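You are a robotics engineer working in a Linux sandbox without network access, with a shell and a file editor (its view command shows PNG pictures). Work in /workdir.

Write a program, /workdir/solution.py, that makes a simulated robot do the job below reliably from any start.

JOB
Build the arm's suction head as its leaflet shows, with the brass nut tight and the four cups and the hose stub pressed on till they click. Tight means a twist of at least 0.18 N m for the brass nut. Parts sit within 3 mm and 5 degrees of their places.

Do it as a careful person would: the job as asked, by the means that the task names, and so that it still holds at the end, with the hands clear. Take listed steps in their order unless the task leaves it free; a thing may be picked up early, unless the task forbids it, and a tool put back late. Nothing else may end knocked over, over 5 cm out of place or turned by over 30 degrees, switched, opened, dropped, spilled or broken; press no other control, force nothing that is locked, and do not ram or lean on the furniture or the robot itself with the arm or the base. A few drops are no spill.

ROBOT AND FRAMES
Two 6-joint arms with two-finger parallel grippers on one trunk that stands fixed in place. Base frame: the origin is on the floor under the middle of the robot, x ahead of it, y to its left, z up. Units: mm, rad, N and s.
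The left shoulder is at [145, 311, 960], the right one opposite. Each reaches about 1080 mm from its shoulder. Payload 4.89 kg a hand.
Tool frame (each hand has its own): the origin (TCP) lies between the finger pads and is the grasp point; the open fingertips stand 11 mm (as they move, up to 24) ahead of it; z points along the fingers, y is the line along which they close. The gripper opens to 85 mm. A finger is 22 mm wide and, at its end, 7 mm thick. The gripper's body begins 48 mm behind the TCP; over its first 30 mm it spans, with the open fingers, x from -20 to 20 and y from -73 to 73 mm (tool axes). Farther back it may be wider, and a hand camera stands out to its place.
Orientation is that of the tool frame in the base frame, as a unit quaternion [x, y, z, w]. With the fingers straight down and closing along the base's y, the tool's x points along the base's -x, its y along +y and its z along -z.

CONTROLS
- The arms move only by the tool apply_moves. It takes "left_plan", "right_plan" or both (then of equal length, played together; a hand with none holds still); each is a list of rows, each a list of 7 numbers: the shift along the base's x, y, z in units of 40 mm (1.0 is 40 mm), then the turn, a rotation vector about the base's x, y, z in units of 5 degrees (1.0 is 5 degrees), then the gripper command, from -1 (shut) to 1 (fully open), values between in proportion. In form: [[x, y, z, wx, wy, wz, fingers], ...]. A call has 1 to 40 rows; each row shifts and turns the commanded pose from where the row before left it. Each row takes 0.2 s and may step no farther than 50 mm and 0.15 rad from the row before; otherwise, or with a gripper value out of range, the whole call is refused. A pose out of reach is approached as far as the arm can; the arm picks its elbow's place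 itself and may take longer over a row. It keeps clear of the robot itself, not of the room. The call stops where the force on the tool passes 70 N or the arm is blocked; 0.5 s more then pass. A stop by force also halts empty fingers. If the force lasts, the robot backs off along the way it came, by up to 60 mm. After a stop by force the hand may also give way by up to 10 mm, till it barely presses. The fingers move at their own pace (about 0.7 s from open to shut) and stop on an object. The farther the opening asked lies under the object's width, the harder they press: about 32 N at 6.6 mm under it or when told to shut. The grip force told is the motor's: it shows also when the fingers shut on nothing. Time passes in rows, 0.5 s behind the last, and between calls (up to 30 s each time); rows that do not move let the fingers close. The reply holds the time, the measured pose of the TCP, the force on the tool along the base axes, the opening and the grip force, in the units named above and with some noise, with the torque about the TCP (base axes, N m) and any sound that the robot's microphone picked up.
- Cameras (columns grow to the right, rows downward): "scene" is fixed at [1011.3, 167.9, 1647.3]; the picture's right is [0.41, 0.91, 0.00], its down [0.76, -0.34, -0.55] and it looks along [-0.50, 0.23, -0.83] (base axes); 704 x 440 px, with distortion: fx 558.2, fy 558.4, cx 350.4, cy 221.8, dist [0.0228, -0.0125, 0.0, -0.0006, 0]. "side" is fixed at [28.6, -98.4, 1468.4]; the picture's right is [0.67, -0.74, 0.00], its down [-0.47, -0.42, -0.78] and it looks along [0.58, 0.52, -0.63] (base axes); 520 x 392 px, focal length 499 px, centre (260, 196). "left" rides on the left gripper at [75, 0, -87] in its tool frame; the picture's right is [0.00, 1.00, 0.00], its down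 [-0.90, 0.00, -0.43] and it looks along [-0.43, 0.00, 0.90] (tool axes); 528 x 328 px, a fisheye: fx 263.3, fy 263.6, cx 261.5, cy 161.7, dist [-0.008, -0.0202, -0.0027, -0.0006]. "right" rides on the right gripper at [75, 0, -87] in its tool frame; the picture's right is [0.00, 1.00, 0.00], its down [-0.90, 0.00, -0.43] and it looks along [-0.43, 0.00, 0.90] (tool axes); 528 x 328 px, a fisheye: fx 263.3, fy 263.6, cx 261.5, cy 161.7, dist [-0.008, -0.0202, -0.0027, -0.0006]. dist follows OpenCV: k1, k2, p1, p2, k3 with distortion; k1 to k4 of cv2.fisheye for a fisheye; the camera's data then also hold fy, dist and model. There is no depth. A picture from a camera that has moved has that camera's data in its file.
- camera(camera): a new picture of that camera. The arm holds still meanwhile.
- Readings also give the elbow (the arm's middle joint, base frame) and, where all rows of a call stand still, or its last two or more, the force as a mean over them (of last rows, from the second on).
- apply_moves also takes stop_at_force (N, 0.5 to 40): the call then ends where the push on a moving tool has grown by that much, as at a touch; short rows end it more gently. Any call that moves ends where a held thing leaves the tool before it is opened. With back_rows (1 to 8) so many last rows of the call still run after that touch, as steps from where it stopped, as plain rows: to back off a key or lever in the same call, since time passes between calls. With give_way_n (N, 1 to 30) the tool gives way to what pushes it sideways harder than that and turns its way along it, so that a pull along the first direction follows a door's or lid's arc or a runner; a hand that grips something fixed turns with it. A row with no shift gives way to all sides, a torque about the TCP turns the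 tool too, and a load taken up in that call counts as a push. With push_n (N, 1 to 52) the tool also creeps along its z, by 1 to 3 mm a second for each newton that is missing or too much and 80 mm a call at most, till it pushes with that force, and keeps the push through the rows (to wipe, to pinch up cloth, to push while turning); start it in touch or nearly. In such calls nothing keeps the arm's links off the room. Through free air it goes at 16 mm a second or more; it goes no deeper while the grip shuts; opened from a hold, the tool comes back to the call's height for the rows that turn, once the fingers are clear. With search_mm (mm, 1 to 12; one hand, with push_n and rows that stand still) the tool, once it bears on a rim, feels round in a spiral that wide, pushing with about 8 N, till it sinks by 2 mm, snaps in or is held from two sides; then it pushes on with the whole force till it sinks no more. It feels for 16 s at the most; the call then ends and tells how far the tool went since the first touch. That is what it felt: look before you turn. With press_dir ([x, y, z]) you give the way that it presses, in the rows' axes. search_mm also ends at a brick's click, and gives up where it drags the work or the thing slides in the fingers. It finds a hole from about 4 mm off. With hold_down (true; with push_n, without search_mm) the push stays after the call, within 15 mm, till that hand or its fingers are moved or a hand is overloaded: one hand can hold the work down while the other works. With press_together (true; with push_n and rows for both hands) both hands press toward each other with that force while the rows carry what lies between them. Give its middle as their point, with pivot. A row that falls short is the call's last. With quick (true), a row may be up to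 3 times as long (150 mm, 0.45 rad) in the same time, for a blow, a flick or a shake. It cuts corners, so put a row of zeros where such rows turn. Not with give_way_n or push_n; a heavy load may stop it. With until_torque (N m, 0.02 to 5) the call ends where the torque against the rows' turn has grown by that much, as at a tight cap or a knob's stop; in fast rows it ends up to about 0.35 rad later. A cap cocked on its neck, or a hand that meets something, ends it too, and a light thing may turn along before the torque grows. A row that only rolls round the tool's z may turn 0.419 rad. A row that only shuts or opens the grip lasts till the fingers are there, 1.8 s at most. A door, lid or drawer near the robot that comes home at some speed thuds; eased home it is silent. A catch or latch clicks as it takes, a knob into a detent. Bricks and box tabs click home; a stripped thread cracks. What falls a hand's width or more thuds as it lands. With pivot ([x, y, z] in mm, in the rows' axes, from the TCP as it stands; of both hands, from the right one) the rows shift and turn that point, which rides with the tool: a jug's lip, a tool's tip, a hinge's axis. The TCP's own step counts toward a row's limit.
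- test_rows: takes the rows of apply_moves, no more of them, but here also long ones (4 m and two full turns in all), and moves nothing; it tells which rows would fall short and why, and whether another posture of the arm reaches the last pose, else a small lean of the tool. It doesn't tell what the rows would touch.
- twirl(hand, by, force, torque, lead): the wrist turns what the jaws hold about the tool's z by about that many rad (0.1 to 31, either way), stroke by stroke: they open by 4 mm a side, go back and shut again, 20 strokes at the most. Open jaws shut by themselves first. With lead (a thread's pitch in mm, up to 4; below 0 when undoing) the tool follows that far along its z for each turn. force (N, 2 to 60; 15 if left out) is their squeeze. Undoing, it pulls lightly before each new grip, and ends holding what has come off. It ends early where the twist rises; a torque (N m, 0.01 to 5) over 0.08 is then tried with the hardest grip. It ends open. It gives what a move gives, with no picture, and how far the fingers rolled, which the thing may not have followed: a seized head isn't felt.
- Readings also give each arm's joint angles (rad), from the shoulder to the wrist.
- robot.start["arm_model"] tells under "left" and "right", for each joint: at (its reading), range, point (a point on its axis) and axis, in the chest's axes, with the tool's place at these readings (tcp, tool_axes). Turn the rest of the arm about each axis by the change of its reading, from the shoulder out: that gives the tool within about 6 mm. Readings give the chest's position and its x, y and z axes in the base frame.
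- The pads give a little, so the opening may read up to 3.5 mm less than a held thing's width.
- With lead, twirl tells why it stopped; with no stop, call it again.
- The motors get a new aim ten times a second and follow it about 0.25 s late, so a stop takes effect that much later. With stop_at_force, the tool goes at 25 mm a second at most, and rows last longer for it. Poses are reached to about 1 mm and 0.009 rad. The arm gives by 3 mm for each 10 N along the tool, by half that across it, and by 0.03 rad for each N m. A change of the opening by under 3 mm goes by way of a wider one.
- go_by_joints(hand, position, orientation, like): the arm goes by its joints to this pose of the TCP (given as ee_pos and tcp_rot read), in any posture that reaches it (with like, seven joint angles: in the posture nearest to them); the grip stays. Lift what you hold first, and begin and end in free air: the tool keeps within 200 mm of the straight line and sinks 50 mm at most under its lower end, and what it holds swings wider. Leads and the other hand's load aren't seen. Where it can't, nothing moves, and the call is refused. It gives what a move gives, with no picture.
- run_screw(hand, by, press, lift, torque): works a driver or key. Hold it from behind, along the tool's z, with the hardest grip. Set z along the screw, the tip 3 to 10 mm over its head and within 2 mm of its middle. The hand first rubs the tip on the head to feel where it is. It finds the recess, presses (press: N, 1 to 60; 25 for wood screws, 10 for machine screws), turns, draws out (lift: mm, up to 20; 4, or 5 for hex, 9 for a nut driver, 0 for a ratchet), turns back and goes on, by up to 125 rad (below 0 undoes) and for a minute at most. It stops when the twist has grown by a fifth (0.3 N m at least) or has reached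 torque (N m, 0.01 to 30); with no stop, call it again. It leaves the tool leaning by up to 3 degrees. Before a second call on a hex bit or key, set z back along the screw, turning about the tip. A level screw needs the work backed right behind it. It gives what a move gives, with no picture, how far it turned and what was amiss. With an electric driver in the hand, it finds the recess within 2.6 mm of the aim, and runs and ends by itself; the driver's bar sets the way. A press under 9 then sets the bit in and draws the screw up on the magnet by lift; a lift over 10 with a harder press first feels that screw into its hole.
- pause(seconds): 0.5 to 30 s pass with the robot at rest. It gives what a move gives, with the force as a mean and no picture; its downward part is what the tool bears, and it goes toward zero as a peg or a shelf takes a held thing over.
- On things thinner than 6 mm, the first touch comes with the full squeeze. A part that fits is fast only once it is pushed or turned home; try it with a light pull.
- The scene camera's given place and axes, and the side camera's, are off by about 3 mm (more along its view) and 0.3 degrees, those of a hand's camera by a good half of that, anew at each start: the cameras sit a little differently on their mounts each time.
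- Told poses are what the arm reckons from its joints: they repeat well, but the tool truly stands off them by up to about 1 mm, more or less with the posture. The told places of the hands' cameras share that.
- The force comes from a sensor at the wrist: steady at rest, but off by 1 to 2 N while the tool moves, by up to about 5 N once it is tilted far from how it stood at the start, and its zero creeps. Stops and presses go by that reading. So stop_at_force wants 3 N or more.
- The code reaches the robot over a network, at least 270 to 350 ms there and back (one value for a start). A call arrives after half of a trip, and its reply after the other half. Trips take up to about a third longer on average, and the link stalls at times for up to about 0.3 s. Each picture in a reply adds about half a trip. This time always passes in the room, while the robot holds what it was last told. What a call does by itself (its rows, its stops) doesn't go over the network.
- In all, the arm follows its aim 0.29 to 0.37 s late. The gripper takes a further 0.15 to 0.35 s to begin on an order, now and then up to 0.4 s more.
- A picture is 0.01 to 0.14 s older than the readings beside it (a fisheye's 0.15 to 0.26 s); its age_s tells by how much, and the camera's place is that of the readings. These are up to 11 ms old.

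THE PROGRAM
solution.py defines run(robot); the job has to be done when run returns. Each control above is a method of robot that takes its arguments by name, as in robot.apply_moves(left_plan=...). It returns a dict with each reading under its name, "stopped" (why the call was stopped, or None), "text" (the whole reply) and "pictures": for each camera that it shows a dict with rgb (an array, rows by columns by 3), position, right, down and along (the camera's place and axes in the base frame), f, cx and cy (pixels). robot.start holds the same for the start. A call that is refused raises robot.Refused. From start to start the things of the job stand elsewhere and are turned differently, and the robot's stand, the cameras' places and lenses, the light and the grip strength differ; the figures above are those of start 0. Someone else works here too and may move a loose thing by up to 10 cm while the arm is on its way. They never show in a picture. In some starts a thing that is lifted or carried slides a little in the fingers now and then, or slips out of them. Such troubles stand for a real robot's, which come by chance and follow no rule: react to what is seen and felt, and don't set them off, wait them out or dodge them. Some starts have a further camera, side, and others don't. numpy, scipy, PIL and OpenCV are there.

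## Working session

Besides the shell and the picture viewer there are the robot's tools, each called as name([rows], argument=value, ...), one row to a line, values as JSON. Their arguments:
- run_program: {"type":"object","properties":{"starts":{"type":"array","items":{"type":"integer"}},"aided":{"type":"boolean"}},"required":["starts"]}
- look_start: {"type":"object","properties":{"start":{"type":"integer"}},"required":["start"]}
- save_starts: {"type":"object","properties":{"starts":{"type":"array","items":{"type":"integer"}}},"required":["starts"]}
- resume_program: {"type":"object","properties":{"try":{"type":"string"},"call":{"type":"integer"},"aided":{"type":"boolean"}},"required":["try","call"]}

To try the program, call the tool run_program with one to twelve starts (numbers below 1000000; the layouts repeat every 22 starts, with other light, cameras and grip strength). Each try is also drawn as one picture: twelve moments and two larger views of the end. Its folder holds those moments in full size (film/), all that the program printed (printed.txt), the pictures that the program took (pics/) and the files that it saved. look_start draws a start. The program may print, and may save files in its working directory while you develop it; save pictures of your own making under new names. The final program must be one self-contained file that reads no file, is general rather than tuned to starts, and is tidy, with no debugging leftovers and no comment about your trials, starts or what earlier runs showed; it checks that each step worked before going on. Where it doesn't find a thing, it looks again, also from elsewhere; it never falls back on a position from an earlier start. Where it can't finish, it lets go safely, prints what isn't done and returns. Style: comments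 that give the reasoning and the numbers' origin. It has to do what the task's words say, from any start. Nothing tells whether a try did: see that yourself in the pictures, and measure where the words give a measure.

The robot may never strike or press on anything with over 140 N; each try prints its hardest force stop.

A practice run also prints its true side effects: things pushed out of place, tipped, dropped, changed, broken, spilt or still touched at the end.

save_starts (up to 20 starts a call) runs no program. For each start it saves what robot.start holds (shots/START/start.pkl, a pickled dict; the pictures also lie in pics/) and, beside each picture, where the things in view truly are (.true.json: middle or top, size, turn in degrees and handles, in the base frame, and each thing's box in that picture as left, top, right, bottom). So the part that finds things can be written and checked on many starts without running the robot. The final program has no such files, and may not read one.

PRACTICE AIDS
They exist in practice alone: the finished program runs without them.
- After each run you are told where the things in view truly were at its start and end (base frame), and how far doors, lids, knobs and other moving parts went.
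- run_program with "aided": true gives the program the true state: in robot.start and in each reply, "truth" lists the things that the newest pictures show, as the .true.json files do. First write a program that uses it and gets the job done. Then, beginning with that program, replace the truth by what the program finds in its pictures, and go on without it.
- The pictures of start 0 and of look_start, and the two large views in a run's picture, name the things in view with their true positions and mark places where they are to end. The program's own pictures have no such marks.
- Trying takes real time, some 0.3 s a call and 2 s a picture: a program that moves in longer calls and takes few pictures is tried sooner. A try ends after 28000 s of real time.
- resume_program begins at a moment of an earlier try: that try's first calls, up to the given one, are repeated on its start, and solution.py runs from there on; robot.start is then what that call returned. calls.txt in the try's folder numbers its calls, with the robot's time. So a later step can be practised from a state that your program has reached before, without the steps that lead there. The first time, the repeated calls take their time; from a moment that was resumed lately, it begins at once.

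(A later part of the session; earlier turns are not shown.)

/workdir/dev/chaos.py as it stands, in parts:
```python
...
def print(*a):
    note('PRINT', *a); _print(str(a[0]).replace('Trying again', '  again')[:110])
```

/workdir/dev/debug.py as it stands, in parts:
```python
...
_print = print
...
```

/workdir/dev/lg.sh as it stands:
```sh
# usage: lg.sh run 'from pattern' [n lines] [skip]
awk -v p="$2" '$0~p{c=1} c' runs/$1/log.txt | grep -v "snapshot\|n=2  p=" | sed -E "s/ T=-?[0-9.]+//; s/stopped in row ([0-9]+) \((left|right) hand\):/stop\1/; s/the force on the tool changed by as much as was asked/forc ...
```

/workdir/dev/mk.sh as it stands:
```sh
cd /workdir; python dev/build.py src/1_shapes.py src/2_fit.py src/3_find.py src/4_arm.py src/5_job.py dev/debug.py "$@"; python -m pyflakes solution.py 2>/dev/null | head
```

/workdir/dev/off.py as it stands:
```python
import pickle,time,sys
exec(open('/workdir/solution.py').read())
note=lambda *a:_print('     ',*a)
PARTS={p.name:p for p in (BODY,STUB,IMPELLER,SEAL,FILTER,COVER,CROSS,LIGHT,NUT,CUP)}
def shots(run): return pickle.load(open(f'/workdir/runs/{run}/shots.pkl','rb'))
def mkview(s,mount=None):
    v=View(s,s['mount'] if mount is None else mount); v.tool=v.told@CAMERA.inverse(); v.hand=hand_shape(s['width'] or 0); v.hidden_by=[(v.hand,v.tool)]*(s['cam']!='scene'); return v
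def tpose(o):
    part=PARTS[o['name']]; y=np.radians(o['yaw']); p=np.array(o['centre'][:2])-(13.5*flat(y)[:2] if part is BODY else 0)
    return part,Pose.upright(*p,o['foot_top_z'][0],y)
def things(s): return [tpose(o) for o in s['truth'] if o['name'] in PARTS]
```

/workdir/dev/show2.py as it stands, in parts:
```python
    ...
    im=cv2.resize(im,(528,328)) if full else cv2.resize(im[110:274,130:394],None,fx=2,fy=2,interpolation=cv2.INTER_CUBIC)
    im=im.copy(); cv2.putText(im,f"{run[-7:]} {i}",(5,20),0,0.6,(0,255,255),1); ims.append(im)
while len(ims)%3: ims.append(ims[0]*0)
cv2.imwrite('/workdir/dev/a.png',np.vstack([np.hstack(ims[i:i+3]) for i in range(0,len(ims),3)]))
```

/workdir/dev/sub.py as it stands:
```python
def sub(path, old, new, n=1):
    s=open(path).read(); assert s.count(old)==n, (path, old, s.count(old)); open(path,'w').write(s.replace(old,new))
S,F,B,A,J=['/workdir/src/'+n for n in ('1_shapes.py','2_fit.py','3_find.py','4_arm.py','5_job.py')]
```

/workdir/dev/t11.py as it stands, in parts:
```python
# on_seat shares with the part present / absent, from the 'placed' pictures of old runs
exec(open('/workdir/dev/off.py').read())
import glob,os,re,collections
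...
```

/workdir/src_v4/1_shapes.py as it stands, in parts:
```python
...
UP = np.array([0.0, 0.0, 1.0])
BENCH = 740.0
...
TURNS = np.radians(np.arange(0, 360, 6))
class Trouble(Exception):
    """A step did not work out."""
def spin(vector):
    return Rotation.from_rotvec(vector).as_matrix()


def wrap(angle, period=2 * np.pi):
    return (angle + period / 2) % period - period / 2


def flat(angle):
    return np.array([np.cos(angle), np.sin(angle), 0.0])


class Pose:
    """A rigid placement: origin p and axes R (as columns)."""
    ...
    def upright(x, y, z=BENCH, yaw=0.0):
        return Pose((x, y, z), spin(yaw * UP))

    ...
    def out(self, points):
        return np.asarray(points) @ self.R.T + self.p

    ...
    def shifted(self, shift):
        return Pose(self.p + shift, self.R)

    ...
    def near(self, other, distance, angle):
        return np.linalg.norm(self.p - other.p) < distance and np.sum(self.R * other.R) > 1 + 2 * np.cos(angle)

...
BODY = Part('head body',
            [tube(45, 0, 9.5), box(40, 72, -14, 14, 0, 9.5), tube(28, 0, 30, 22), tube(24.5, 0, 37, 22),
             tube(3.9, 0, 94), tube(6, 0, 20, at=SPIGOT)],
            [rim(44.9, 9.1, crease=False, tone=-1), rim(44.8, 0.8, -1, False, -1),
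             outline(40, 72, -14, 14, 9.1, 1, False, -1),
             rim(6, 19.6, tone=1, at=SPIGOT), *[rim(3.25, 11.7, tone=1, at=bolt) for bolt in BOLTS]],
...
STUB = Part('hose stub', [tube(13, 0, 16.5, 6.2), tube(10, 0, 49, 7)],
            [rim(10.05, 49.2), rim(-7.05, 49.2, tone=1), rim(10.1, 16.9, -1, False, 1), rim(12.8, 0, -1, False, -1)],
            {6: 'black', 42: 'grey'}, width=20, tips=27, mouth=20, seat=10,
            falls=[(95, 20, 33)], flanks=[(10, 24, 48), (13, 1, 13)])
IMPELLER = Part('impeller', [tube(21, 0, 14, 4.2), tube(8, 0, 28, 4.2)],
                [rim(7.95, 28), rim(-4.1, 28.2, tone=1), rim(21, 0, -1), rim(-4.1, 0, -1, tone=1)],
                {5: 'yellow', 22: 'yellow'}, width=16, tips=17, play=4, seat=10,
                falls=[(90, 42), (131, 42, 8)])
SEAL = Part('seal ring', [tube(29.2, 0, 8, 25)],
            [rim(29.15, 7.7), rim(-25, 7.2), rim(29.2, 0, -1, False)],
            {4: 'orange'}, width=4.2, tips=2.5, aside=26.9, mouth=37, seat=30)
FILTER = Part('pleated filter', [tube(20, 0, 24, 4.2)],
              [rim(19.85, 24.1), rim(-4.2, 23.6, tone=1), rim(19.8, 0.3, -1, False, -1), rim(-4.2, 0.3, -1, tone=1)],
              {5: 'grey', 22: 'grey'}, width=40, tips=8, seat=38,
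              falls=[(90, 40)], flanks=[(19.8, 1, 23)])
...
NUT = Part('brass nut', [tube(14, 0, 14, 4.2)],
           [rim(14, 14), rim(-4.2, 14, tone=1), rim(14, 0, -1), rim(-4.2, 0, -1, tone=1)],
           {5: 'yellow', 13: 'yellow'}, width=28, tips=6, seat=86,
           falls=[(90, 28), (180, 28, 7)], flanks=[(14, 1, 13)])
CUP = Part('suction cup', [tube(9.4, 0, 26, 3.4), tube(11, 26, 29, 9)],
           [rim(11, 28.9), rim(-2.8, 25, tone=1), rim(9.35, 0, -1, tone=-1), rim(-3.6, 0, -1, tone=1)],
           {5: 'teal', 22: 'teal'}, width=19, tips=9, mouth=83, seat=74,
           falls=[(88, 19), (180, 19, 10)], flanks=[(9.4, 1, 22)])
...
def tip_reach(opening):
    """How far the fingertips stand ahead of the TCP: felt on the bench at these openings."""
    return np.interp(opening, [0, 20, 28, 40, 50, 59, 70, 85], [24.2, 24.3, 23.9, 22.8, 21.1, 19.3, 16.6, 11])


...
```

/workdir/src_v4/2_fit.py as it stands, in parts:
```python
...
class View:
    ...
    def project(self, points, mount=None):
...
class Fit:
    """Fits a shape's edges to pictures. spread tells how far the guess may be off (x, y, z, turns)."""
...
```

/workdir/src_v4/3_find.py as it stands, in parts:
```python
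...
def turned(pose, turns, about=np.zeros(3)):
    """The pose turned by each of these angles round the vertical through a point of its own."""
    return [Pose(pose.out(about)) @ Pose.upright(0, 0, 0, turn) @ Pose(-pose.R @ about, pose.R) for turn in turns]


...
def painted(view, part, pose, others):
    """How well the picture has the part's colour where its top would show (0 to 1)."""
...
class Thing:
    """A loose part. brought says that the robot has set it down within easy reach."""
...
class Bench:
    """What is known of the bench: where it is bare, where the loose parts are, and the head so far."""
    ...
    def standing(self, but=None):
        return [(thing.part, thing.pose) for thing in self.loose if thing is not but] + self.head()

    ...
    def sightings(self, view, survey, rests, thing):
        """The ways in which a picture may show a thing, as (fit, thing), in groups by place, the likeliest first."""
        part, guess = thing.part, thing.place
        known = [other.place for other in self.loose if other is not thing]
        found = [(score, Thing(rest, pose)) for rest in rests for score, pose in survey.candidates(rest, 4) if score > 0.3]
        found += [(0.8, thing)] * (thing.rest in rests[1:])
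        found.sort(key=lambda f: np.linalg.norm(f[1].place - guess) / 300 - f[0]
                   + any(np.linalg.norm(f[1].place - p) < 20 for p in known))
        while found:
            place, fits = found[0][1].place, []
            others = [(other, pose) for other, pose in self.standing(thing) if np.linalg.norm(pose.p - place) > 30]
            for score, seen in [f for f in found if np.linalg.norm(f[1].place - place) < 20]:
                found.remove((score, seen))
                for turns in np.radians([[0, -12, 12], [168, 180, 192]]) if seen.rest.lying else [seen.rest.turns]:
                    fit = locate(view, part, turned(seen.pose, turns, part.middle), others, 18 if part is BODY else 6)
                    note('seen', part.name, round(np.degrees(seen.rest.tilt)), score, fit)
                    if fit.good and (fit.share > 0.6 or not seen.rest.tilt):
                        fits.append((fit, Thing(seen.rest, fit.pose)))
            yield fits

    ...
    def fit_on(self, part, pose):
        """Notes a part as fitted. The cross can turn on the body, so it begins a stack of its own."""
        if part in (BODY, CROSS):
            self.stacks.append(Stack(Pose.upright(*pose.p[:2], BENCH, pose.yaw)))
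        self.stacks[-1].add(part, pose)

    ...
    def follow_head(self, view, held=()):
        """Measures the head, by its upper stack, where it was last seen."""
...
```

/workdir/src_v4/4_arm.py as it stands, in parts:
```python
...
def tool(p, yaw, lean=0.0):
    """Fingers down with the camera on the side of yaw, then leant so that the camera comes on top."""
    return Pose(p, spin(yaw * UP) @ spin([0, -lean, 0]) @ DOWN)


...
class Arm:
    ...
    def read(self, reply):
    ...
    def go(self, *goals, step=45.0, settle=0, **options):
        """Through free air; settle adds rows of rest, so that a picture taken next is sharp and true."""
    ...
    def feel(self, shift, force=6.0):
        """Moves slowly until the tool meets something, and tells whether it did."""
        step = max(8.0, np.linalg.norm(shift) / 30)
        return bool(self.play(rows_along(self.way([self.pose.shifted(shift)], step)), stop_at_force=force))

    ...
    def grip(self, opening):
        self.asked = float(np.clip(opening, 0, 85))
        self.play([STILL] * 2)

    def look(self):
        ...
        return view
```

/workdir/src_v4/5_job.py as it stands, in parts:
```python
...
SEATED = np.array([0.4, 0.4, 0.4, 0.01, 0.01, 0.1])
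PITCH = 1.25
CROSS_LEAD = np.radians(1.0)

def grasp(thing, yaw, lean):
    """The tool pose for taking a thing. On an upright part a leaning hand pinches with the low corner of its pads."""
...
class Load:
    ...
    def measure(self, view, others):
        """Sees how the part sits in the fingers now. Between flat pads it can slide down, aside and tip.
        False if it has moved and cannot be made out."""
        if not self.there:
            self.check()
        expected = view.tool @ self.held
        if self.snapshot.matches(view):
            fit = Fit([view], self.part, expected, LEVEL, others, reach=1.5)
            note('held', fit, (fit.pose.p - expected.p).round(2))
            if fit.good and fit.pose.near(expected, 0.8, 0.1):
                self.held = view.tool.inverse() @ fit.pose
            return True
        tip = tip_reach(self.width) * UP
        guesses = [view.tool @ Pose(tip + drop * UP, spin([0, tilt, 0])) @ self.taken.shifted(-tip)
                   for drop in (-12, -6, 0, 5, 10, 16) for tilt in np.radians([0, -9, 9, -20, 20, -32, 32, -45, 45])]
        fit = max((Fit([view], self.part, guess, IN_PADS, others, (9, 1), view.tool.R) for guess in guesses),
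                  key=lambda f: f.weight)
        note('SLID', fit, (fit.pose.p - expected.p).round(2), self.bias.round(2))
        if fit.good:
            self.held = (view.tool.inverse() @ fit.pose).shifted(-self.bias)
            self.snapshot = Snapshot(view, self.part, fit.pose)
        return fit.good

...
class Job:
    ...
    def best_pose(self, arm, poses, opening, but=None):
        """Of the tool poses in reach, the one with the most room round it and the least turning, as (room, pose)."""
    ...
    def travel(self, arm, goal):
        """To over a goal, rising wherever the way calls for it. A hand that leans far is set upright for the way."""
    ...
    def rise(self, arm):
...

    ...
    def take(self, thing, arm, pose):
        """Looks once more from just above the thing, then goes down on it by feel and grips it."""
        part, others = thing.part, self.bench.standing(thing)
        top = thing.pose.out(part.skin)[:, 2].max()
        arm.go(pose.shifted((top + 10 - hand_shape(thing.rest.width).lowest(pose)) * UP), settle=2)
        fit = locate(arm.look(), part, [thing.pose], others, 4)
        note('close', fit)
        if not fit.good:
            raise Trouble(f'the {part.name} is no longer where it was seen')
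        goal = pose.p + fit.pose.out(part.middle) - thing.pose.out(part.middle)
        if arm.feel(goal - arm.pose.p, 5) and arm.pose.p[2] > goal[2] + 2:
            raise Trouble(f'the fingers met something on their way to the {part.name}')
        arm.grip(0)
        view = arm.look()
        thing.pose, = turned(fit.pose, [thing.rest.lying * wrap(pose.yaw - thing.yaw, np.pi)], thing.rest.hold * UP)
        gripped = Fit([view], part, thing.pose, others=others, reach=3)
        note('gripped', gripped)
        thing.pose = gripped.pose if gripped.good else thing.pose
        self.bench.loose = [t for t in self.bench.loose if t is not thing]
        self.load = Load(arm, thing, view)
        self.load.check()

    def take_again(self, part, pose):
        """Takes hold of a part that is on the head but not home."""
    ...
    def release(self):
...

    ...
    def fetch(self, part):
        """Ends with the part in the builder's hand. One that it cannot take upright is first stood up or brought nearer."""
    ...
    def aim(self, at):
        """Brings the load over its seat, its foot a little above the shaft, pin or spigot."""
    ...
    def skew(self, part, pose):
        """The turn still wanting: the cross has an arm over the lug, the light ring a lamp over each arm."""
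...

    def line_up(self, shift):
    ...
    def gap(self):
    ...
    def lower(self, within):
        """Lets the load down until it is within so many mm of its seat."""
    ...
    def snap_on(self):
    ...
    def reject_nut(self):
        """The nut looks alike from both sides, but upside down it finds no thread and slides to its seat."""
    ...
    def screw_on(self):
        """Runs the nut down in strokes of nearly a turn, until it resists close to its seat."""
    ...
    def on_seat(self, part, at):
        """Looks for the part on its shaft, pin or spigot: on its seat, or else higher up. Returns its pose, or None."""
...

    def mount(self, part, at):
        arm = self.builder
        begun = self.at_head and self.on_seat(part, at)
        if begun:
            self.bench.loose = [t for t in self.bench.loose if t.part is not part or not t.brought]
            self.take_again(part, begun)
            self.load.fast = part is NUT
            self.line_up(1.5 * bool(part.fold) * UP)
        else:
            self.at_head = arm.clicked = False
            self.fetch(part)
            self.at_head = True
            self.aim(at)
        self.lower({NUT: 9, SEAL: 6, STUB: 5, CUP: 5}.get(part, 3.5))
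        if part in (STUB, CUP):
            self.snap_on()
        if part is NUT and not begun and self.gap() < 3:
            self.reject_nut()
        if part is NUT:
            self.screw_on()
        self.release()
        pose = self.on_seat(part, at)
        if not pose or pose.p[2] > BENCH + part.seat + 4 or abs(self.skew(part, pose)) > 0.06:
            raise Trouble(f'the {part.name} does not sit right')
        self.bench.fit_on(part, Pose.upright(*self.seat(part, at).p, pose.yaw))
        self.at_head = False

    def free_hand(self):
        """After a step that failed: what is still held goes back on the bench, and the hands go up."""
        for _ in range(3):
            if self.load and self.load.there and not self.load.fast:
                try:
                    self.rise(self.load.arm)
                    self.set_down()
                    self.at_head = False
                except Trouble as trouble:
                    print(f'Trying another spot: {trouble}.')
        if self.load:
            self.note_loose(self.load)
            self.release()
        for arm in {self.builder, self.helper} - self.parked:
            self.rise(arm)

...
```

```bash
cd /workdir; cat > /tmp/e.py <<'EOF'
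exec(open('/workdir/dev/sub.py').read())
s=open(J).read()
a=s.index("    def mount(self, part, at):"); b=s.index("    def free_hand(self):")
s=s[:a]+'''    def centre_seal(self):
        """Nudges a ring that lies askew on the collar to the middle, between the jaws, from two sides clear of the stub."""
        arm, seat = self.builder, self.seat(SEAL, (0, 0))
        for yaw in seat.yaw + np.radians([45, 135]):
            arm.asked = 85.0
            _, pose = self.best_pose(arm, [tool(seat.p + (tip_reach(60) + 1) * UP, yaw + turn) for turn in (0, np.pi)], 85)
            if pose:
                self.travel(arm, pose)
                arm.feel(pose.p - arm.pose.p, 5)
                arm.grip(59)
                arm.grip(85)
                self.rise(arm)

    def sits_right(self, part, pose):
        return bool(pose) and pose.p[2] < BENCH + part.seat + 4 and abs(self.skew(part, pose)) < 0.06

    def put_on(self, part, at, begun):
        """Puts a part on its seat, fastens it and lets go. begun is its pose if it is on the head already."""
        if begun:
            self.take_again(part, begun)
            self.load.fast = part is NUT
            self.line_up(1.5 * bool(part.fold) * UP)
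        else:
            self.at_head = self.builder.clicked = False
            self.fetch(part)
            self.at_head = True
            self.aim(at)
        self.lower({NUT: 9, SEAL: 6, STUB: 5, CUP: 5}.get(part, 3.5))
        if part in (STUB, CUP):
            self.snap_on()
        if part is NUT and not begun and self.gap() < 3:
            self.reject_nut()
        if part is NUT:
            self.screw_on()
        self.release()

    def mount(self, part, at):
        """One step of the leaflet. After a failed try the part may be on the head already, so that is looked at first."""
        pose = self.at_head and self.on_seat(part, at)
        if self.at_head and part is SEAL and not self.sits_right(part, pose):
            self.centre_seal()
            pose = self.on_seat(part, at)
        if pose:
            self.bench.loose = [t for t in self.bench.loose if t.part is not part or not t.brought]
        unfastened = part is NUT or part in (STUB, CUP) and not self.builder.clicked
        if unfastened or not self.sits_right(part, pose):
            self.put_on(part, at, pose)
            pose = self.on_seat(part, at)
        if not self.sits_right(part, pose):
            raise Trouble(f'the {part.name} does not sit right')
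        self.bench.fit_on(part, Pose.upright(*self.seat(part, at).p, pose.yaw))
        self.at_head = False

'''+s[b:]
open(J,'w').write(s)
sub(J,"fit.pose.near(expected, 0.8, 0.1)","fit.pose.near(expected, 3.5 if self.part is SEAL else 0.8, 0.1)")
sub(B,"        found += [(0.8, thing)] * (thing.rest in rests[1:])\n","        found += [(0.8 if thing.rest.tilt else 0.3, thing)] * (thing.rest in rests)\n")
sub(B,'''                    if fit.good and (fit.share > 0.6 or not seen.rest.tilt):
''','''                    if fit.good and (fit.share > 0.6 if seen.rest.tilt
                                     else seen is not thing or painted(view, part, fit.pose, others) > 0.4):
''')
EOF
python /tmp/e.py; sh dev/mk.sh; sh dev/lg.sh 032_start16 "===== impeller" 22 | cut -c1-130; sh dev/lg.sh 032_start16 "===== filter cover" 30 | grep -v "seen\|plan" | cut -c1-130; grep -h "held thing left" runs/032_start0/log.txt | head -1 | cut -c1-100; grep -B30 "held thing left" runs/032_start0/log.txt | grep "=====" | tail -1
```

```text
 ===== impeller
 plan impeller right 0.0 room 15.0 distance 582.95
#47 t=87 r n=9 p=[514.6, -54.9, 879.4] y=128 F=[0.3, -0.2, -0.1] w=32.5 
#48 shot 19 right 
 seen impeller 0 0.98 [523.26 -52.74 740. ] share 0.89/65
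#49 t=89 r n=4 p=[522.9, -53.5, 802.9] y=128 F=[0.3, -0.4, 0.3] w=32.5 
#50 shot 20 right 
 close [523.26 -53.33 740. ] share 0.02/66
 PRINT Trying again: the impeller is no longer where it was seen.
#51 t=92 r n=5 p=[523.1, -53.3, 879.3] y=128 F=[-0.1, 0.1, -0.4] w=32.5 
 plan impeller right 0.0 room 15.0 distance 590.98
#52 t=93 r n=3 p=[523.1, -53.3, 879.2] y=135 F=[-0.3, -0.5, 0.0] w=32.5 
#53 shot 21 right 
 seen impeller 0 0.98 [457.2 -30.09 740. ] share 0.98/49
 plan impeller right 0.0 room 15.0 distance 556.38
#54 t=97 r n=11 p=[458.0, -30.9, 879.4] y=-158 F=[0.4, -0.6, -0.3] w=32.5 
#55 shot 22 right 
 seen impeller 0 0.99 [457.24 -29.89 740. ] share 0.86/63
#56 t=99 r n=4 p=[457.4, -30.4, 801.8] y=-158 F=[-0.2, 0.1, 0.2] w=32.5 
#57 shot 23 right 
 close [457.5 -29.82 740. ] share 0.84/67
#58 t=101 r n=3 {saf: 5} p=[457.2, -30.3, 782.1] y=-158 F=[0.6, 0.1, 0.1] w=32.5 
 ===== filter cover
#103 t=176 r n=7 p=[596.2, -158.0, 879.2] y=-112 F=[0.7, -0.3, 0.2] w=72.5 
#104 shot 40 right 
#105 t=178 r n=4 p=[598.8, -154.8, 798.5] y=-112 F=[0.2, -0.5, -0.1] w=72.5 
#106 shot 41 right 
 close [ 598.83 -155.09 740. ] share 0.82/106
#107 t=181 r n=4 {saf: 5} p=[598.4, -155.3, 768.4] y=-112 F=[0.4, -0.1, -0.4] w=72.5 
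#109 shot 42 right 
 gripped [ 598.85 -154.76 740. ] share 0.73/112
 room 10.24
#110 t=187 r n=13 p=[762.6, -50.3, 883.3] y=-96 F=[0.5, 0.2, -0.2] w=55.7 
#111 shot 43 right ['filter cover [763.0, -50.0, 862.0] -81.0 t1']
 SLID [763.03 -49.96 848.7 ] yaw 16.6 tilt 1.5 share 0.77/113 [ 0.25 -0.49 -6.26] [ 0.35 0.09 -0.15]
 PRINT Trying again: the filter cover has slid in the fingers.
#112 t=190 r n=4 p=[762.5, -50.1, 890.8] y=-96 F=[0.4, 0.2, -0.9] w=55.7 
 set down [ 592. -129. 775.] lean -0.84 room 15.0
#113 t=194 r n=12 p=[592.7, -129.4, 817.3] y=-97 F=[0.2, -0.2, -0.3] w=55.7 
#114 shot 44 right ['filter cover [593.0, -129.0, 796.0] -83.0 t1']
 held [ 592.67 -128.44 782.33] yaw 15.3 tilt 0.5 share 0.85/110 [-0.21 -0.28 -0. ]
#115 t=197 r n=7 {saf: 5} p=[592.9, -129.4, 775.3] y=-97 F=[0.4, 0.1, 0.2] w=55.1 stop7 force
 touched at [ 592.89 -128.41 740.33] height 0.07 tilt 0.52
#117 t=201 r n=6 p=[592.4, -129.5, 879.6] y=-97 F=[0.3, 0.2, -0.3] w=64.4 
#118 t=203 r n=3 p=[592.4, -129.5, 879.5] y=-97 F=[0.3, 0.1, -0.1] w=64.4 
#119 t=204 r n=3 p=[593.2, -128.2, 879.6] y=-97 F=[0.2, -0.1, -0.4] w=72.5 
#120 shot 45 right 
#121 t=206 r n=4 p=[592.5, -128.3, 797.8] y=-97 F=[0.3, -0.3, 0.3] w=72.5 
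#73 t=136 l n=16  p=[645.6, 456.9, 842.7] y=-171 F=[0.2, 0.4, -0.7] T=0.0 w=0.0 stopped in row 10 (l
    ===== pleated filter
```

```bash
cd /workdir; cat > dev/askew.py <<'EOF'

# practice only: sets the seal down off its middle once, and stops after the filter
_line_up, _mount, DONE = Job.line_up, Job.mount, []
def line_up(self, shift):
    if self.load.part is SEAL and not DONE:
        DONE.append(1); rng = np.random.default_rng(int(abs(sum(self.robot.start['left_ee_pos'])) * 10))
        off = rng.uniform(4, 7) * flat(rng.uniform(0, 7)); _print('off', off.round(1), 'tool yaw', round(np.degrees(self.builder.pose.yaw)))
        _line_up(self, shift + off); self.builder.feel(-(self.gap() + 5) * UP); _print('gap', round(self.gap(), 1)); self.release()
        raise Trouble('practice: set down askew')
    _line_up(self, shift)
def mount(self, part, at):
    if part is FILTER: raise KeyError('practice ends here')
    _mount(self, part, at)
Job.line_up, Job.mount = line_up, mount
traceback.format_exc = lambda f=traceback.format_exc: f()[-60:]
EOF
sh dev/mk.sh dev/askew.py
```

```text
(no output)
```

run_program(starts=[10,14,17,19], aided=true)

```text
start 10: the program ran to its end; ended at 402 s after 175 calls; force stops 0; side effects: none; picture: runs/033_start10/film.png
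truly, at the start (base frame, mm): head body middle [606.0, 471.0, 787.0], turned 87.0 degrees; impeller middle [479.0, 602.0, 754.0], turned -57.0 degrees; pleated filter middle [831.0, 601.0, 752.0], turned 130.0 degrees; seal ring middle [370.0, 399.0, 744.0], turned -7.0 degrees; filter cover middle [744.0, 367.0, 754.0], turned -126.0 degrees; nozzle cross middle [474.0, 460.0, 750.0], turned 94.0 degrees; light ring middle [750.0, 597.0, 745.0], turned -125.0 degrees; brass nut middle [858.0, 665.0, 747.0], turned -8.0 degrees; suction cup middle [546.0, 361.0, 754.0], turned -148.0 degrees; suction cup middle [774.0, 478.0, 754.0], turned 173.0 degrees; suction cup middle [421.0, 330.0, 754.0], turned -110.0 degrees; suction cup middle [579.0, 616.0, 754.0], turned 128.0 degrees; hose stub middle [818.0, 387.0, 764.0], turned 86.0 degrees
truly, at the end (base frame, mm): head body middle [602.0, 471.0, 787.0], turned 85.0 degrees; impeller middle [601.0, 457.0, 764.0], turned -8.0 degrees; pleated filter middle [831.0, 601.0, 752.0], turned 130.0 degrees; seal ring middle [609.0, 454.0, 775.0], turned 5.0 degrees; filter cover middle [744.0, 367.0, 754.0], turned -126.0 degrees; nozzle cross middle [474.0, 460.0, 750.0], turned 94.0 degrees; light ring middle [750.0, 597.0, 745.0], turned -125.0 degrees; brass nut middle [858.0, 665.0, 747.0], turned -8.0 degrees; suction cup middle [546.0, 361.0, 754.0], turned -148.0 degrees; suction cup middle [774.0, 478.0, 754.0], turned 173.0 degrees; suction cup middle [421.0, 330.0, 754.0], turned -110.0 degrees; suction cup middle [579.0, 616.0, 754.0], turned 128.0 degrees; hose stub middle [606.0, 515.0, 774.0], turned 81.0 degrees
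Trying again: the left arm was stopped in row 8 (left hand): the held thing left the tool; the commanded pose is now the measured one.
off [ 6.4 -2.7  0. ] tool yaw 176
gap 3.7
Trying again: practice: set down askew.
Trying again: the seal ring is nowhere to be seen.
Trying again: the seal ring is nowhere to be seen.
Trying again: the seal ring is nowhere to be seen.
Trying again: the seal ring is nowhere to be seen.
Giving up: the seal ring is nowhere to be seen. Not done: seal ring, pleated filter, filter cover, nozzle cross, light ring, brass nut, suction cup, suction cup, suction cup, suction cup.

start 14: the program ran to its end; ended at 393 s after 166 calls; force stops 0; side effects: none; picture: runs/033_start14/film.png
truly, at the start (base frame, mm): head body middle [788.0, -45.0, 787.0], turned 21.0 degrees; impeller middle [591.0, -56.0, 754.0], turned -18.0 degrees; pleated filter middle [708.0, -136.0, 752.0], turned 64.0 degrees; seal ring middle [849.0, 88.0, 744.0], turned 12.0 degrees; filter cover middle [724.0, 79.0, 754.0], turned -107.0 degrees; nozzle cross middle [657.0, 201.0, 750.0], turned -167.0 degrees; light ring middle [878.0, -139.0, 745.0], turned 53.0 degrees; brass nut middle [949.0, -7.0, 747.0], turned 89.0 degrees; suction cup middle [800.0, 154.0, 754.0], turned -150.0 degrees; suction cup middle [654.0, -192.0, 754.0], turned -20.0 degrees; suction cup middle [899.0, -74.0, 754.0], turned -65.0 degrees; suction cup middle [661.0, -76.0, 754.0], turned -85.0 degrees; hose stub middle [1015.0, -36.0, 764.0], turned -53.0 degrees; yellow heat sink middle [891.0, -258.0, 748.0], turned -45.0 degrees
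truly, at the end (base frame, mm): head body middle [785.0, -47.0, 787.0], turned 21.0 degrees; impeller middle [772.0, -52.0, 764.0], turned -3.0 degrees; pleated filter middle [708.0, -136.0, 752.0], turned 64.0 degrees; seal ring middle [776.0, -49.0, 776.0], turned -7.0 degrees; filter cover middle [724.0, 79.0, 754.0], turned -107.0 degrees; nozzle cross middle [657.0, 201.0, 750.0], turned -167.0 degrees; light ring middle [878.0, -139.0, 745.0], turned 53.0 degrees; brass nut middle [949.0, -7.0, 747.0], turned 89.0 degrees; suction cup middle [800.0, 154.0, 754.0], turned -150.0 degrees; suction cup middle [654.0, -192.0, 754.0], turned -20.0 degrees; suction cup middle [899.0, -74.0, 754.0], turned -65.0 degrees; suction cup middle [661.0, -76.0, 754.0], turned -85.0 degrees; hose stub middle [826.0, -31.0, 774.0], turned 81.0 degrees
off [3.8 2.8 0. ] tool yaw -70
gap 3.9
Trying again: practice: set down askew.
Trying again: the seal ring is nowhere to be seen.
Trying again: the seal ring is nowhere to be seen.
Trying again: the seal ring is nowhere to be seen.
Trying again: the seal ring is nowhere to be seen.
Giving up: the seal ring is nowhere to be seen. Not done: seal ring, pleated filter, filter cover, nozzle cross, light ring, brass nut, suction cup, suction cup, suction cup, suction cup.

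start 17: the program ran to its end; ended at 389 s after 155 calls; force stops 0; side effects: none; picture: runs/033_start17/film.png
truly, at the start (base frame, mm): head body middle [791.0, -64.0, 787.0], turned -41.0 degrees; impeller middle [451.0, 31.0, 754.0], turned -114.0 degrees; pleated filter middle [867.0, -144.0, 752.0], turned -5.0 degrees; seal ring middle [619.0, 23.0, 744.0], turned 29.0 degrees; filter cover middle [936.0, -39.0, 754.0], turned -161.0 degrees; nozzle cross middle [590.0, 174.0, 750.0], turned 169.0 degrees; light ring middle [674.0, -156.0, 745.0], turned 155.0 degrees; brass nut middle [953.0, -152.0, 747.0], turned -5.0 degrees; suction cup middle [737.0, -191.0, 754.0], turned -33.0 degrees; suction cup middle [851.0, -287.0, 754.0], turned -12.0 degrees; suction cup middle [739.0, 62.0, 754.0], turned 147.0 degrees; suction cup middle [601.0, -91.0, 754.0], turned -39.0 degrees; hose stub middle [757.0, -291.0, 764.0], turned 111.0 degrees; suction head leaflet middle [924.0, 201.0, 873.0], turned -43.0 degrees
truly, at the end (base frame, mm): head body middle [790.0, -61.0, 787.0], turned -41.0 degrees; impeller middle [780.0, -52.0, 764.0], turned -117.0 degrees; pleated filter middle [867.0, -144.0, 752.0], turned -5.0 degrees; seal ring middle [787.0, -55.0, 775.0], turned 33.0 degrees; filter cover middle [936.0, -39.0, 754.0], turned -161.0 degrees; nozzle cross middle [590.0, 174.0, 750.0], turned 169.0 degrees; light ring middle [674.0, -156.0, 745.0], turned 155.0 degrees; brass nut middle [953.0, -152.0, 747.0], turned -5.0 degrees; suction cup middle [737.0, -191.0, 754.0], turned -33.0 degrees; suction cup middle [851.0, -287.0, 754.0], turned -12.0 degrees; suction cup middle [739.0, 62.0, 754.0], turned 147.0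 degrees; suction cup middle [601.0, -91.0, 754.0], turned -39.0 degrees; hose stub middle [824.0, -91.0, 774.0], turned 130.0 degrees
off [ 5.3 -2.8  0. ] tool yaw 131
gap 2.8
Trying again: practice: set down askew.
Trying again: the seal ring is nowhere to be seen.
Trying again: the seal ring is nowhere to be seen.
Trying again: the seal ring is nowhere to be seen.
Trying again: the seal ring is nowhere to be seen.
Giving up: the seal ring is nowhere to be seen. Not done: seal ring, pleated filter, filter cover, nozzle cross, light ring, brass nut, suction cup, suction cup, suction cup, suction cup.

start 19: the program ran to its end; ended at 396 s after 167 calls; force stops 0; side effects: none; picture: runs/033_start19/film.png
truly, at the start (base frame, mm): head body middle [760.0, -79.0, 787.0], turned -42.0 degrees; impeller middle [564.0, 213.0, 754.0], turned -9.0 degrees; pleated filter middle [652.0, -233.0, 752.0], turned 80.0 degrees; seal ring middle [593.0, 41.0, 744.0], turned 16.0 degrees; filter cover middle [554.0, -137.0, 754.0], turned 62.0 degrees; nozzle cross middle [687.0, 160.0, 750.0], turned 65.0 degrees; light ring middle [893.0, -170.0, 745.0], turned 57.0 degrees; brass nut middle [849.0, 45.0, 747.0], turned -47.0 degrees; suction cup middle [786.0, 39.0, 754.0], turned -107.0 degrees; suction cup middle [661.0, -97.0, 754.0], turned -130.0 degrees; suction cup middle [698.0, -164.0, 754.0], turned -21.0 degrees; suction cup middle [643.0, -25.0, 754.0], turned -62.0 degrees; hose stub middle [827.0, 107.0, 764.0], turned 62.0 degrees
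truly, at the end (base frame, mm): head body middle [755.0, -85.0, 787.0], turned -40.0 degrees; impeller middle [745.0, -76.0, 764.0], turned -18.0 degrees; pleated filter middle [652.0, -233.0, 752.0], turned 80.0 degrees; seal ring middle [752.0, -73.0, 775.0], turned 24.0 degrees; filter cover middle [554.0, -137.0, 754.0], turned 62.0 degrees; nozzle cross middle [687.0, 160.0, 750.0], turned 65.0 degrees; light ring middle [893.0, -170.0, 745.0], turned 57.0 degrees; brass nut middle [849.0, 45.0, 747.0], turned -47.0 degrees; suction cup middle [786.0, 39.0, 754.0], turned -107.0 degrees; suction cup middle [661.0, -97.0, 754.0], turned -130.0 degrees; suction cup middle [698.0, -164.0, 754.0], turned -21.0 degrees; suction cup middle [643.0, -25.0, 754.0], turned -62.0 degrees; hose stub middle [789.0, -114.0, 774.0], turned 119.0 degrees
off [3.7 1.8 0. ] tool yaw 139
gap 0.9
Trying again: practice: set down askew.
Trying again: the seal ring is nowhere to be seen.
Trying again: the seal ring is nowhere to be seen.
Trying again: the seal ring is nowhere to be seen.
Trying again: the seal ring is nowhere to be seen.
Giving up: the seal ring is nowhere to be seen. Not done: seal ring, pleated filter, filter cover, nozzle cross, light ring, brass nut, suction cup, suction cup, suction cup, suction cup.
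```

```bash
cd /workdir; for s in 14 19; do awk '/set down askew/{c=1} c' runs/033_start$s/log.txt | grep -v "seen \|snapshot\|head \[" | sed -E "s/ T=-?[0-9.]+//; s/ +/ /g" | cut -c1-150 | sed -n '10,24p'; echo; done; grep -n "shot" runs/033_start19/log.txt | awk '{print $3}' | tr '\n' ' ' | cut -c1-10; grep -A3 "set down askew" runs/033_start1[49]/log.txt | grep shot
```

```text
 placed [775.48 -49.45 769.95] yaw 20.7 tilt 0.1 share 0.31/144 [-0.27 -0.2 -0.05] higher [775.33 -49.62 771.38] yaw 20.7 tilt 0.1 share 0.31/144
#82 t=166 r n=31 p=[771.9, -80.5, 930.3] y=83 F=[0.5, -0.1, -0.5] w=12.1 
#83 shot 32 right 
 placed [775.2 -49.3 770.03] yaw 20.4 tilt 0.1 share 0.32/144 [-0.32 0. 0.03] higher [775.08 -49.2 771.52] yaw 20.4 tilt 0.1 share 0.35/144
#84 t=169 r n=7 p=[775.7, -49.1, 878.8] y=66 F=[0.2, -0.4, -0.3] w=85.2 
#85 t=173 r n=12 {'stop_at_force': 5} p=[775.7, -50.2, 789.9] y=66 F=[0.2, -0.2, -0.3] w=85.2 
#86 t=175 r n=2 p=[775.8, -50.3, 790.0] y=66 F=[1.0, -0.6, 0.1] w=59.5 
#87 t=177 r n=2 p=[775.8, -50.3, 790.0] y=66 F=[0.3, -0.3, 0.0] w=85.2 
#88 t=179 r n=5 p=[775.8, -50.4, 879.6] y=66 F=[0.0, -0.3, -0.5] w=85.2 
#89 t=183 r n=14 p=[775.6, -49.6, 879.6] y=155 F=[-0.1, 0.0, -0.1] w=85.2 
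#90 t=187 r n=12 {'stop_at_force': 5} p=[775.8, -49.3, 789.2] y=155 F=[0.0, -0.4, 0.2] w=85.2 
#91 t=189 r n=2 p=[775.8, -49.2, 789.4] y=155 F=[0.2, 0.1, 0.2] w=59.2 
#92 t=191 r n=2 p=[775.8, -49.2, 789.4] y=155 F=[0.1, -0.3, 0.0] w=85.2 
#93 t=193 r n=5 p=[775.5, -49.3, 879.0] y=155 F=[-0.1, 0.0, -0.5] w=85.2 
#94 shot 33 right 

 placed [747.85 -73.25 770.02] yaw -40.6 tilt 0.1 share 0.33/144 [0.15 0.09 0.02] higher [748.09 -73.18 773. ] yaw -40.6 tilt 0.1 share 0.35/144
#83 t=165 r n=31 p=[746.2, -100.0, 929.5] y=83 F=[-0.2, -0.2, 1.1] w=12.0 
#84 shot 32 right 
 placed [748.01 -72.74 770.03] yaw -40.8 tilt 0.1 share 0.30/144 [0.01 0.22 0.03] higher [748.12 -72.54 773.03] yaw -40.8 tilt 0.2 share 0.33/144
#85 t=170 r n=17 p=[748.0, -72.8, 879.8] y=-176 F=[0.0, -0.4, 0.9] w=84.8 
#86 t=174 r n=12 {'stop_at_force': 5} p=[749.2, -73.3, 789.8] y=-176 F=[-0.2, -0.1, 1.0] w=84.8 
#87 t=176 r n=2 p=[749.2, -73.0, 790.1] y=-176 F=[-0.6, 1.2, 1.6] w=59.2 
#88 t=178 r n=2 p=[749.2, -73.0, 790.0] y=-176 F=[-0.1, 0.1, 0.6] w=85.2 
#89 t=180 r n=5 p=[749.3, -72.8, 879.2] y=-176 F=[0.1, -0.4, 0.2] w=85.2 
#90 t=184 r n=14 p=[748.7, -73.3, 879.2] y=-86 F=[-0.3, -0.1, 0.6] w=85.2 
#91 t=188 r n=12 {'stop_at_force': 5} p=[748.2, -73.5, 790.3] y=-86 F=[0.2, -0.1, 0.8] w=85.2 
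#92 t=190 r n=2 p=[748.4, -73.5, 790.3] y=-86 F=[1.7, -0.4, 0.6] w=59.6 
#93 t=192 r n=2 p=[748.4, -73.5, 790.3] y=-86 F=[-0.1, -0.2, 0.6] w=85.2 
#94 t=194 r n=5 p=[748.0, -73.2, 879.1] y=-86 F=[-0.1, -0.8, 0.5] w=85.2 
#95 shot 33 right 

0 1 2 3 4 
runs/033_start14/log.txt-#77 shot 29 right 
runs/033_start19/log.txt-#78 shot 29 right 
```

```bash
cd /workdir; python - <<'EOF'
import pickle
for r in ('10','14','17','19'):
    S=pickle.load(open(f'runs/033_start{r}/shots.pkl','rb'))
    prev=None
    for i,s in enumerate(S):
        d={o['name']:o for o in s['truth']}
        if i>24 and 'seal ring' in d and 'impeller' in d:
            k=(tuple(a-b for a,b in zip(d['seal ring']['centre'][:2],d['impeller']['centre'][:2])),d['seal ring']['centre'][2],d['seal ring']['tilt'],d['impeller']['centre'][:2])
            if k!=prev: print(r,i,k)
            prev=k
EOF
cat > dev/zoom.py <<'EOF'
# usage: zoom.py name run:idx ... : crops round a true thing
exec(open('/workdir/dev/off.py').read())
ims=[]
for a in sys.argv[2:]:
    run,i=a.split(':'); S=shots(run); s=S[int(i)]; v=mkview(s)
    o=min((o for k in (0,1,-1,2,-2) for o in S[min(int(i)+k,len(S)-1)]['truth'] if sys.argv[1] in o['name']),key=lambda o:np.linalg.norm((v.tool.p-o['centre'])[:2]))
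    h=70; c=np.int32(np.clip(v.project(np.array(o['centre'])),h,np.array(v.rgb.shape[1::-1])-h))
    im=(255*(v.rgb[:,:,::-1]/255.)**0.7).astype(np.uint8)[c[1]-h:c[1]+h,c[0]-h:c[0]+h]
    im=cv2.resize(im,(390,390),interpolation=cv2.INTER_CUBIC); cv2.putText(im,f"{run[-7:]} {i}",(3,14),0,0.5,(0,255,255),1); ims.append(im)
while len(ims)%4: ims.append(ims[0]*0)
cv2.imwrite('/workdir/dev/a.png',np.vstack([np.hstack(ims[i:i+4]) for i in range(0,len(ims),4)]))
EOF
sh dev/mk.sh; python dev/zoom.py seal 033_start19:30 033_start19:32 033_start19:34 033_start19:36
```

```text
10 25 ((-234.0, -59.0), 744.0, 0, [604.0, 458.0])
10 26 ((-235.0, -60.0), 744.0, 0, [605.0, 459.0])
10 27 ((-234.0, -58.0), 744.0, 0, [604.0, 457.0])
10 30 ((-231.0, -60.0), 744.0, 1, [604.0, 457.0])
10 31 ((0.0, 1.0), 859.0, 1, [604.0, 457.0])
10 32 ((0.0, 1.0), 789.0, 0, [604.0, 457.0])
10 33 ((7.0, -2.0), 775.0, 16, [604.0, 457.0])
10 37 ((8.0, -3.0), 775.0, 21, [601.0, 457.0])
14 25 ((75.0, 138.0), 744.0, 0, [774.0, -50.0])
14 26 ((74.0, 140.0), 744.0, 0, [774.0, -50.0])
14 27 ((0.0, 0.0), 859.0, 1, [774.0, -50.0])
14 28 ((1.0, 1.0), 789.0, 1, [774.0, -50.0])
14 29 ((4.0, 3.0), 776.0, 11, [776.0, -49.0])
14 33 ((4.0, 3.0), 776.0, 11, [772.0, -52.0])
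17 25 ((6.0, -2.0), 776.0, 17, [781.0, -55.0])
17 29 ((7.0, -3.0), 775.0, 17, [780.0, -52.0])
19 25 ((-157.0, 111.0), 744.0, 0, [750.0, -70.0])
19 26 ((-156.0, 109.0), 744.0, 1, [750.0, -70.0])
19 27 ((1.0, 0.0), 859.0, 1, [750.0, -70.0])
19 28 ((1.0, 0.0), 790.0, 1, [750.0, -70.0])
19 29 ((5.0, 3.0), 776.0, 14, [748.0, -73.0])
19 33 ((7.0, 3.0), 775.0, 17, [745.0, -76.0])
```

View /workdir/dev/a.png

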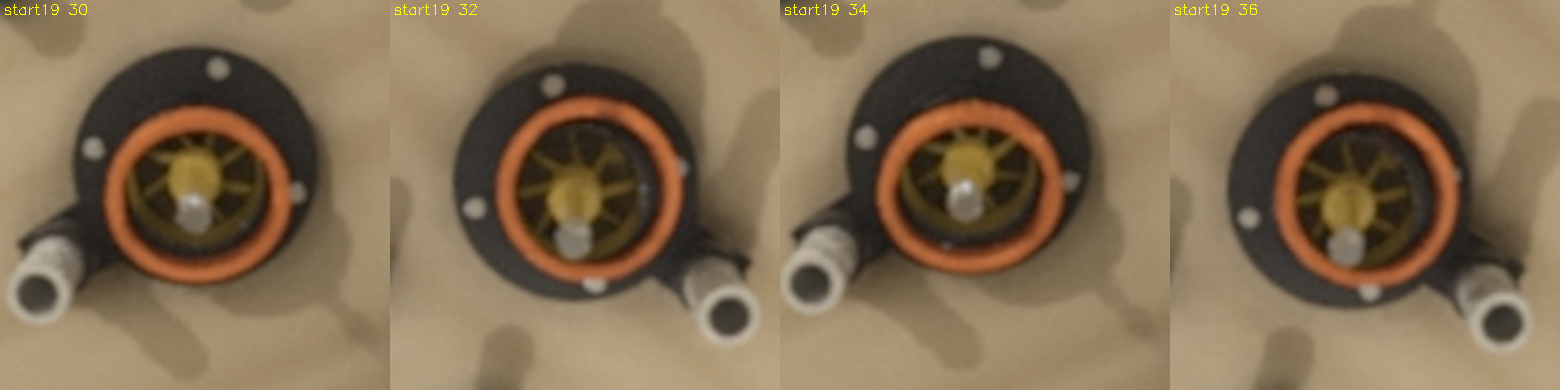

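```bash
cd /workdir; cat > /tmp/e.py <<'EOF'
exec(open('/workdir/dev/sub.py').read())
s=open(J).read()
a=s.index("    def centre_seal(self):"); b=s.index("    def sits_right(self")
s=s[:a]+'''    def take_off_seal(self):
        """A ring let go of off its middle tips by about 16 degrees and hooks under the shoulder, 6 mm to that side.
        If it is seen so, it is taken by its raised side, which sets it level again."""
        arm, seat, head = self.builder, self.seat(SEAL, (0, 0)), self.bench.head()
        view = arm.look()
        guesses = [Pose(seat.p + 6 * flat(low) + 1.5 * UP, spin(0.28 * flat(low + np.pi / 2))) for low in TURNS[::4]]
        fit = max((Fit([view], SEAL, guess, ASKEW, head, 2) for guess in guesses), key=lambda f: f.weight)
        note('askew', fit, (fit.pose.p - seat.p).round(1), painted(view, SEAL, fit.pose, head))
        if not (fit.good and painted(view, SEAL, fit.pose, head) > 0.4):
            return
        x, y, _ = fit.pose.out(SEAL.middle) - seat.p
        thing = Thing(SEAL.upright, Pose(seat.p + [x, y, 8]))
        yaws = np.arctan2(y, x) - np.pi / 2 + np.radians(np.arange(-45, 46, 7.5))
        arm.asked = SEAL.width + SEAL.play
        _, goal = self.best_pose(arm, [grasp(thing, yaw, np.radians(30)) for yaw in yaws], arm.asked)
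        if goal:
            self.travel(arm, goal)
            self.grip(thing, arm, goal.p)
        raise Trouble('the seal ring lies askew')

'''+s[b:]
open(J,'w').write(s)
sub(J,'''        if self.at_head and part is SEAL and not self.sits_right(part, pose):
            self.centre_seal()
            pose = self.on_seat(part, at)
''','''        if self.at_head and part is SEAL and not self.sits_right(part, pose):
            self.take_off_seal()
''')
sub(J,'''        goal = pose.p + fit.pose.out(part.middle) - thing.pose.out(part.middle)
        if arm.feel''','''        goal = pose.p + fit.pose.out(part.middle) - thing.pose.out(part.middle)
        thing.pose, = turned(fit.pose, [thing.rest.lying * wrap(pose.yaw - thing.yaw, np.pi)], thing.rest.hold * UP)
        self.grip(thing, arm, goal)

    def grip(self, thing, arm, goal):
        part, others = thing.part, self.bench.standing(thing)
        if arm.feel''')
sub(J,'''        view = arm.look()
        thing.pose, = turned(fit.pose, [thing.rest.lying * wrap(pose.yaw - thing.yaw, np.pi)], thing.rest.hold * UP)
''','''        view = arm.look()
''')
sub(J,"PITCH = 1.25\n","ASKEW = np.array([2, 2, 1, 0.1, 0.1, 1e-3])\nPITCH = 1.25\n")
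EOF
python /tmp/e.py; sh dev/mk.sh; cat > /tmp/t.py <<'EOF'
exec(open('/workdir/dev/off.py').read())
for run,idx in (('033_start10',(34,35,36,38,40)),('033_start14',(30,31,32)),('033_start17',(26,27,28)),('033_start19',(30,31,32,36)),('032_start10',(24,26,34,35,36))):
    S=shots(run)
    for i in idx:
        v=mkview(S[i]); T={o['name']:o for k in (-2,-1,1,0) for o in S[i+k]['truth']}
        b=Bench(); b.fit_on(BODY,tpose(T['head body'])[1]); top=b.stacks[0].pose
        b.fit_on(STUB,Pose.upright(*top.out([58,0,0])[:2],750)); b.fit_on(IMPELLER,Pose.upright(*top.p[:2],750))
        note=lambda *a:None
        b.follow_head(v); seat=b.stacks[0].pose.shifted(30*UP); head=b.head()
        guesses = [Pose(seat.p + 6 * flat(low) + 1.5 * UP, spin(0.28 * flat(low + np.pi / 2))) for low in TURNS[::4]]
        fit = max((Fit([v], SEAL, guess, ASKEW, head, 2) for guess in guesses), key=lambda f: f.weight)
        _print(run,i,fit,(fit.pose.out(SEAL.middle)-seat.p).round(1),round(painted(v,SEAL,fit.pose,head),2),'true',np.subtract(T['seal ring']['centre'],T['impeller']['centre'])[:2],T['seal ring']['tilt'])
EOF
python /tmp/t.py | sed -E 's/\[[^]]*\] yaw [-0-9.]+//'
```

```text
033_start10 34  tilt 16.0 share 0.81/165 [ 6.7 -3.   5.6] 0.91 true [ 7. -2.] 16
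033_start10 35  tilt 11.1 share 0.64/140 [ 6.5 -3.2  5.8] 0.91 true [ 7. -2.] 16
033_start10 36  tilt 15.5 share 0.72/162 [ 6.8 -3.   5.5] 0.9 true [ 7. -2.] 16
033_start10 38  tilt 19.8 share 0.76/167 [ 7.7 -4.1  5.5] 0.93 true [ 8. -3.] 21
033_start10 40  tilt 19.6 share 0.81/166 [ 7.7 -3.9  5.7] 0.9 true [ 8. -3.] 21
033_start14 30  tilt 9.4 share 0.64/165 [4.3 3.  6. ] 0.9 true [4. 3.] 11
033_start14 31  tilt 15.2 share 0.57/150 [3.6 2.8 5.5] 0.89 true [4. 3.] 11
033_start14 32  tilt 14.1 share 0.68/144 [3.8 2.4 5.8] 0.9 true [4. 3.] 11
033_start17 26  tilt 15.5 share 0.84/165 [ 6.1 -3.   5.5] 0.85 true [ 6. -2.] 17
033_start17 27  tilt 13.2 share 0.87/141 [ 6.1 -2.9  5.8] 0.84 true [ 6. -2.] 17
033_start17 28  tilt 15.7 share 0.78/161 [ 6.1 -3.   5.7] 0.84 true [ 6. -2.] 17
033_start19 30  tilt 14.4 share 0.60/164 [5.1 2.3 5.7] 0.92 true [5. 3.] 14
033_start19 31  tilt 10.3 share 0.56/144 [5.1 3.2 6. ] 0.9 true [5. 3.] 14
033_start19 32  tilt 13.5 share 0.69/144 [4.5 2.1 5.8] 0.9 true [5. 3.] 14
033_start19 36  tilt 14.8 share 0.67/143 [5.8 2.9 5.9] 0.89 true [7. 3.] 17
032_start10 24  tilt 11.9 share 0.25/160 [ 7.6 -2.4  5.7] 0.0 true [-169.  -34.] 8
032_start10 26  tilt 12.1 share 0.30/161 [-0.7 -7.6  5.4] 0.0 true [-169.  -34.] 8
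032_start10 34  tilt 14.2 share 0.64/158 [1.4 3.6 5.9] 0.87 true [2. 4.] 10
032_start10 35  tilt 8.6 share 0.55/155 [1.1 3.5 6. ] 0.92 true [2. 4.] 10
032_start10 36  tilt 15.1 share 0.74/144 [1.3 3.5 5.8] 0.89 true [2. 4.] 10
```

```bash
cd /workdir; sh dev/mk.sh dev/askew.py
```

```text
(no output)
```

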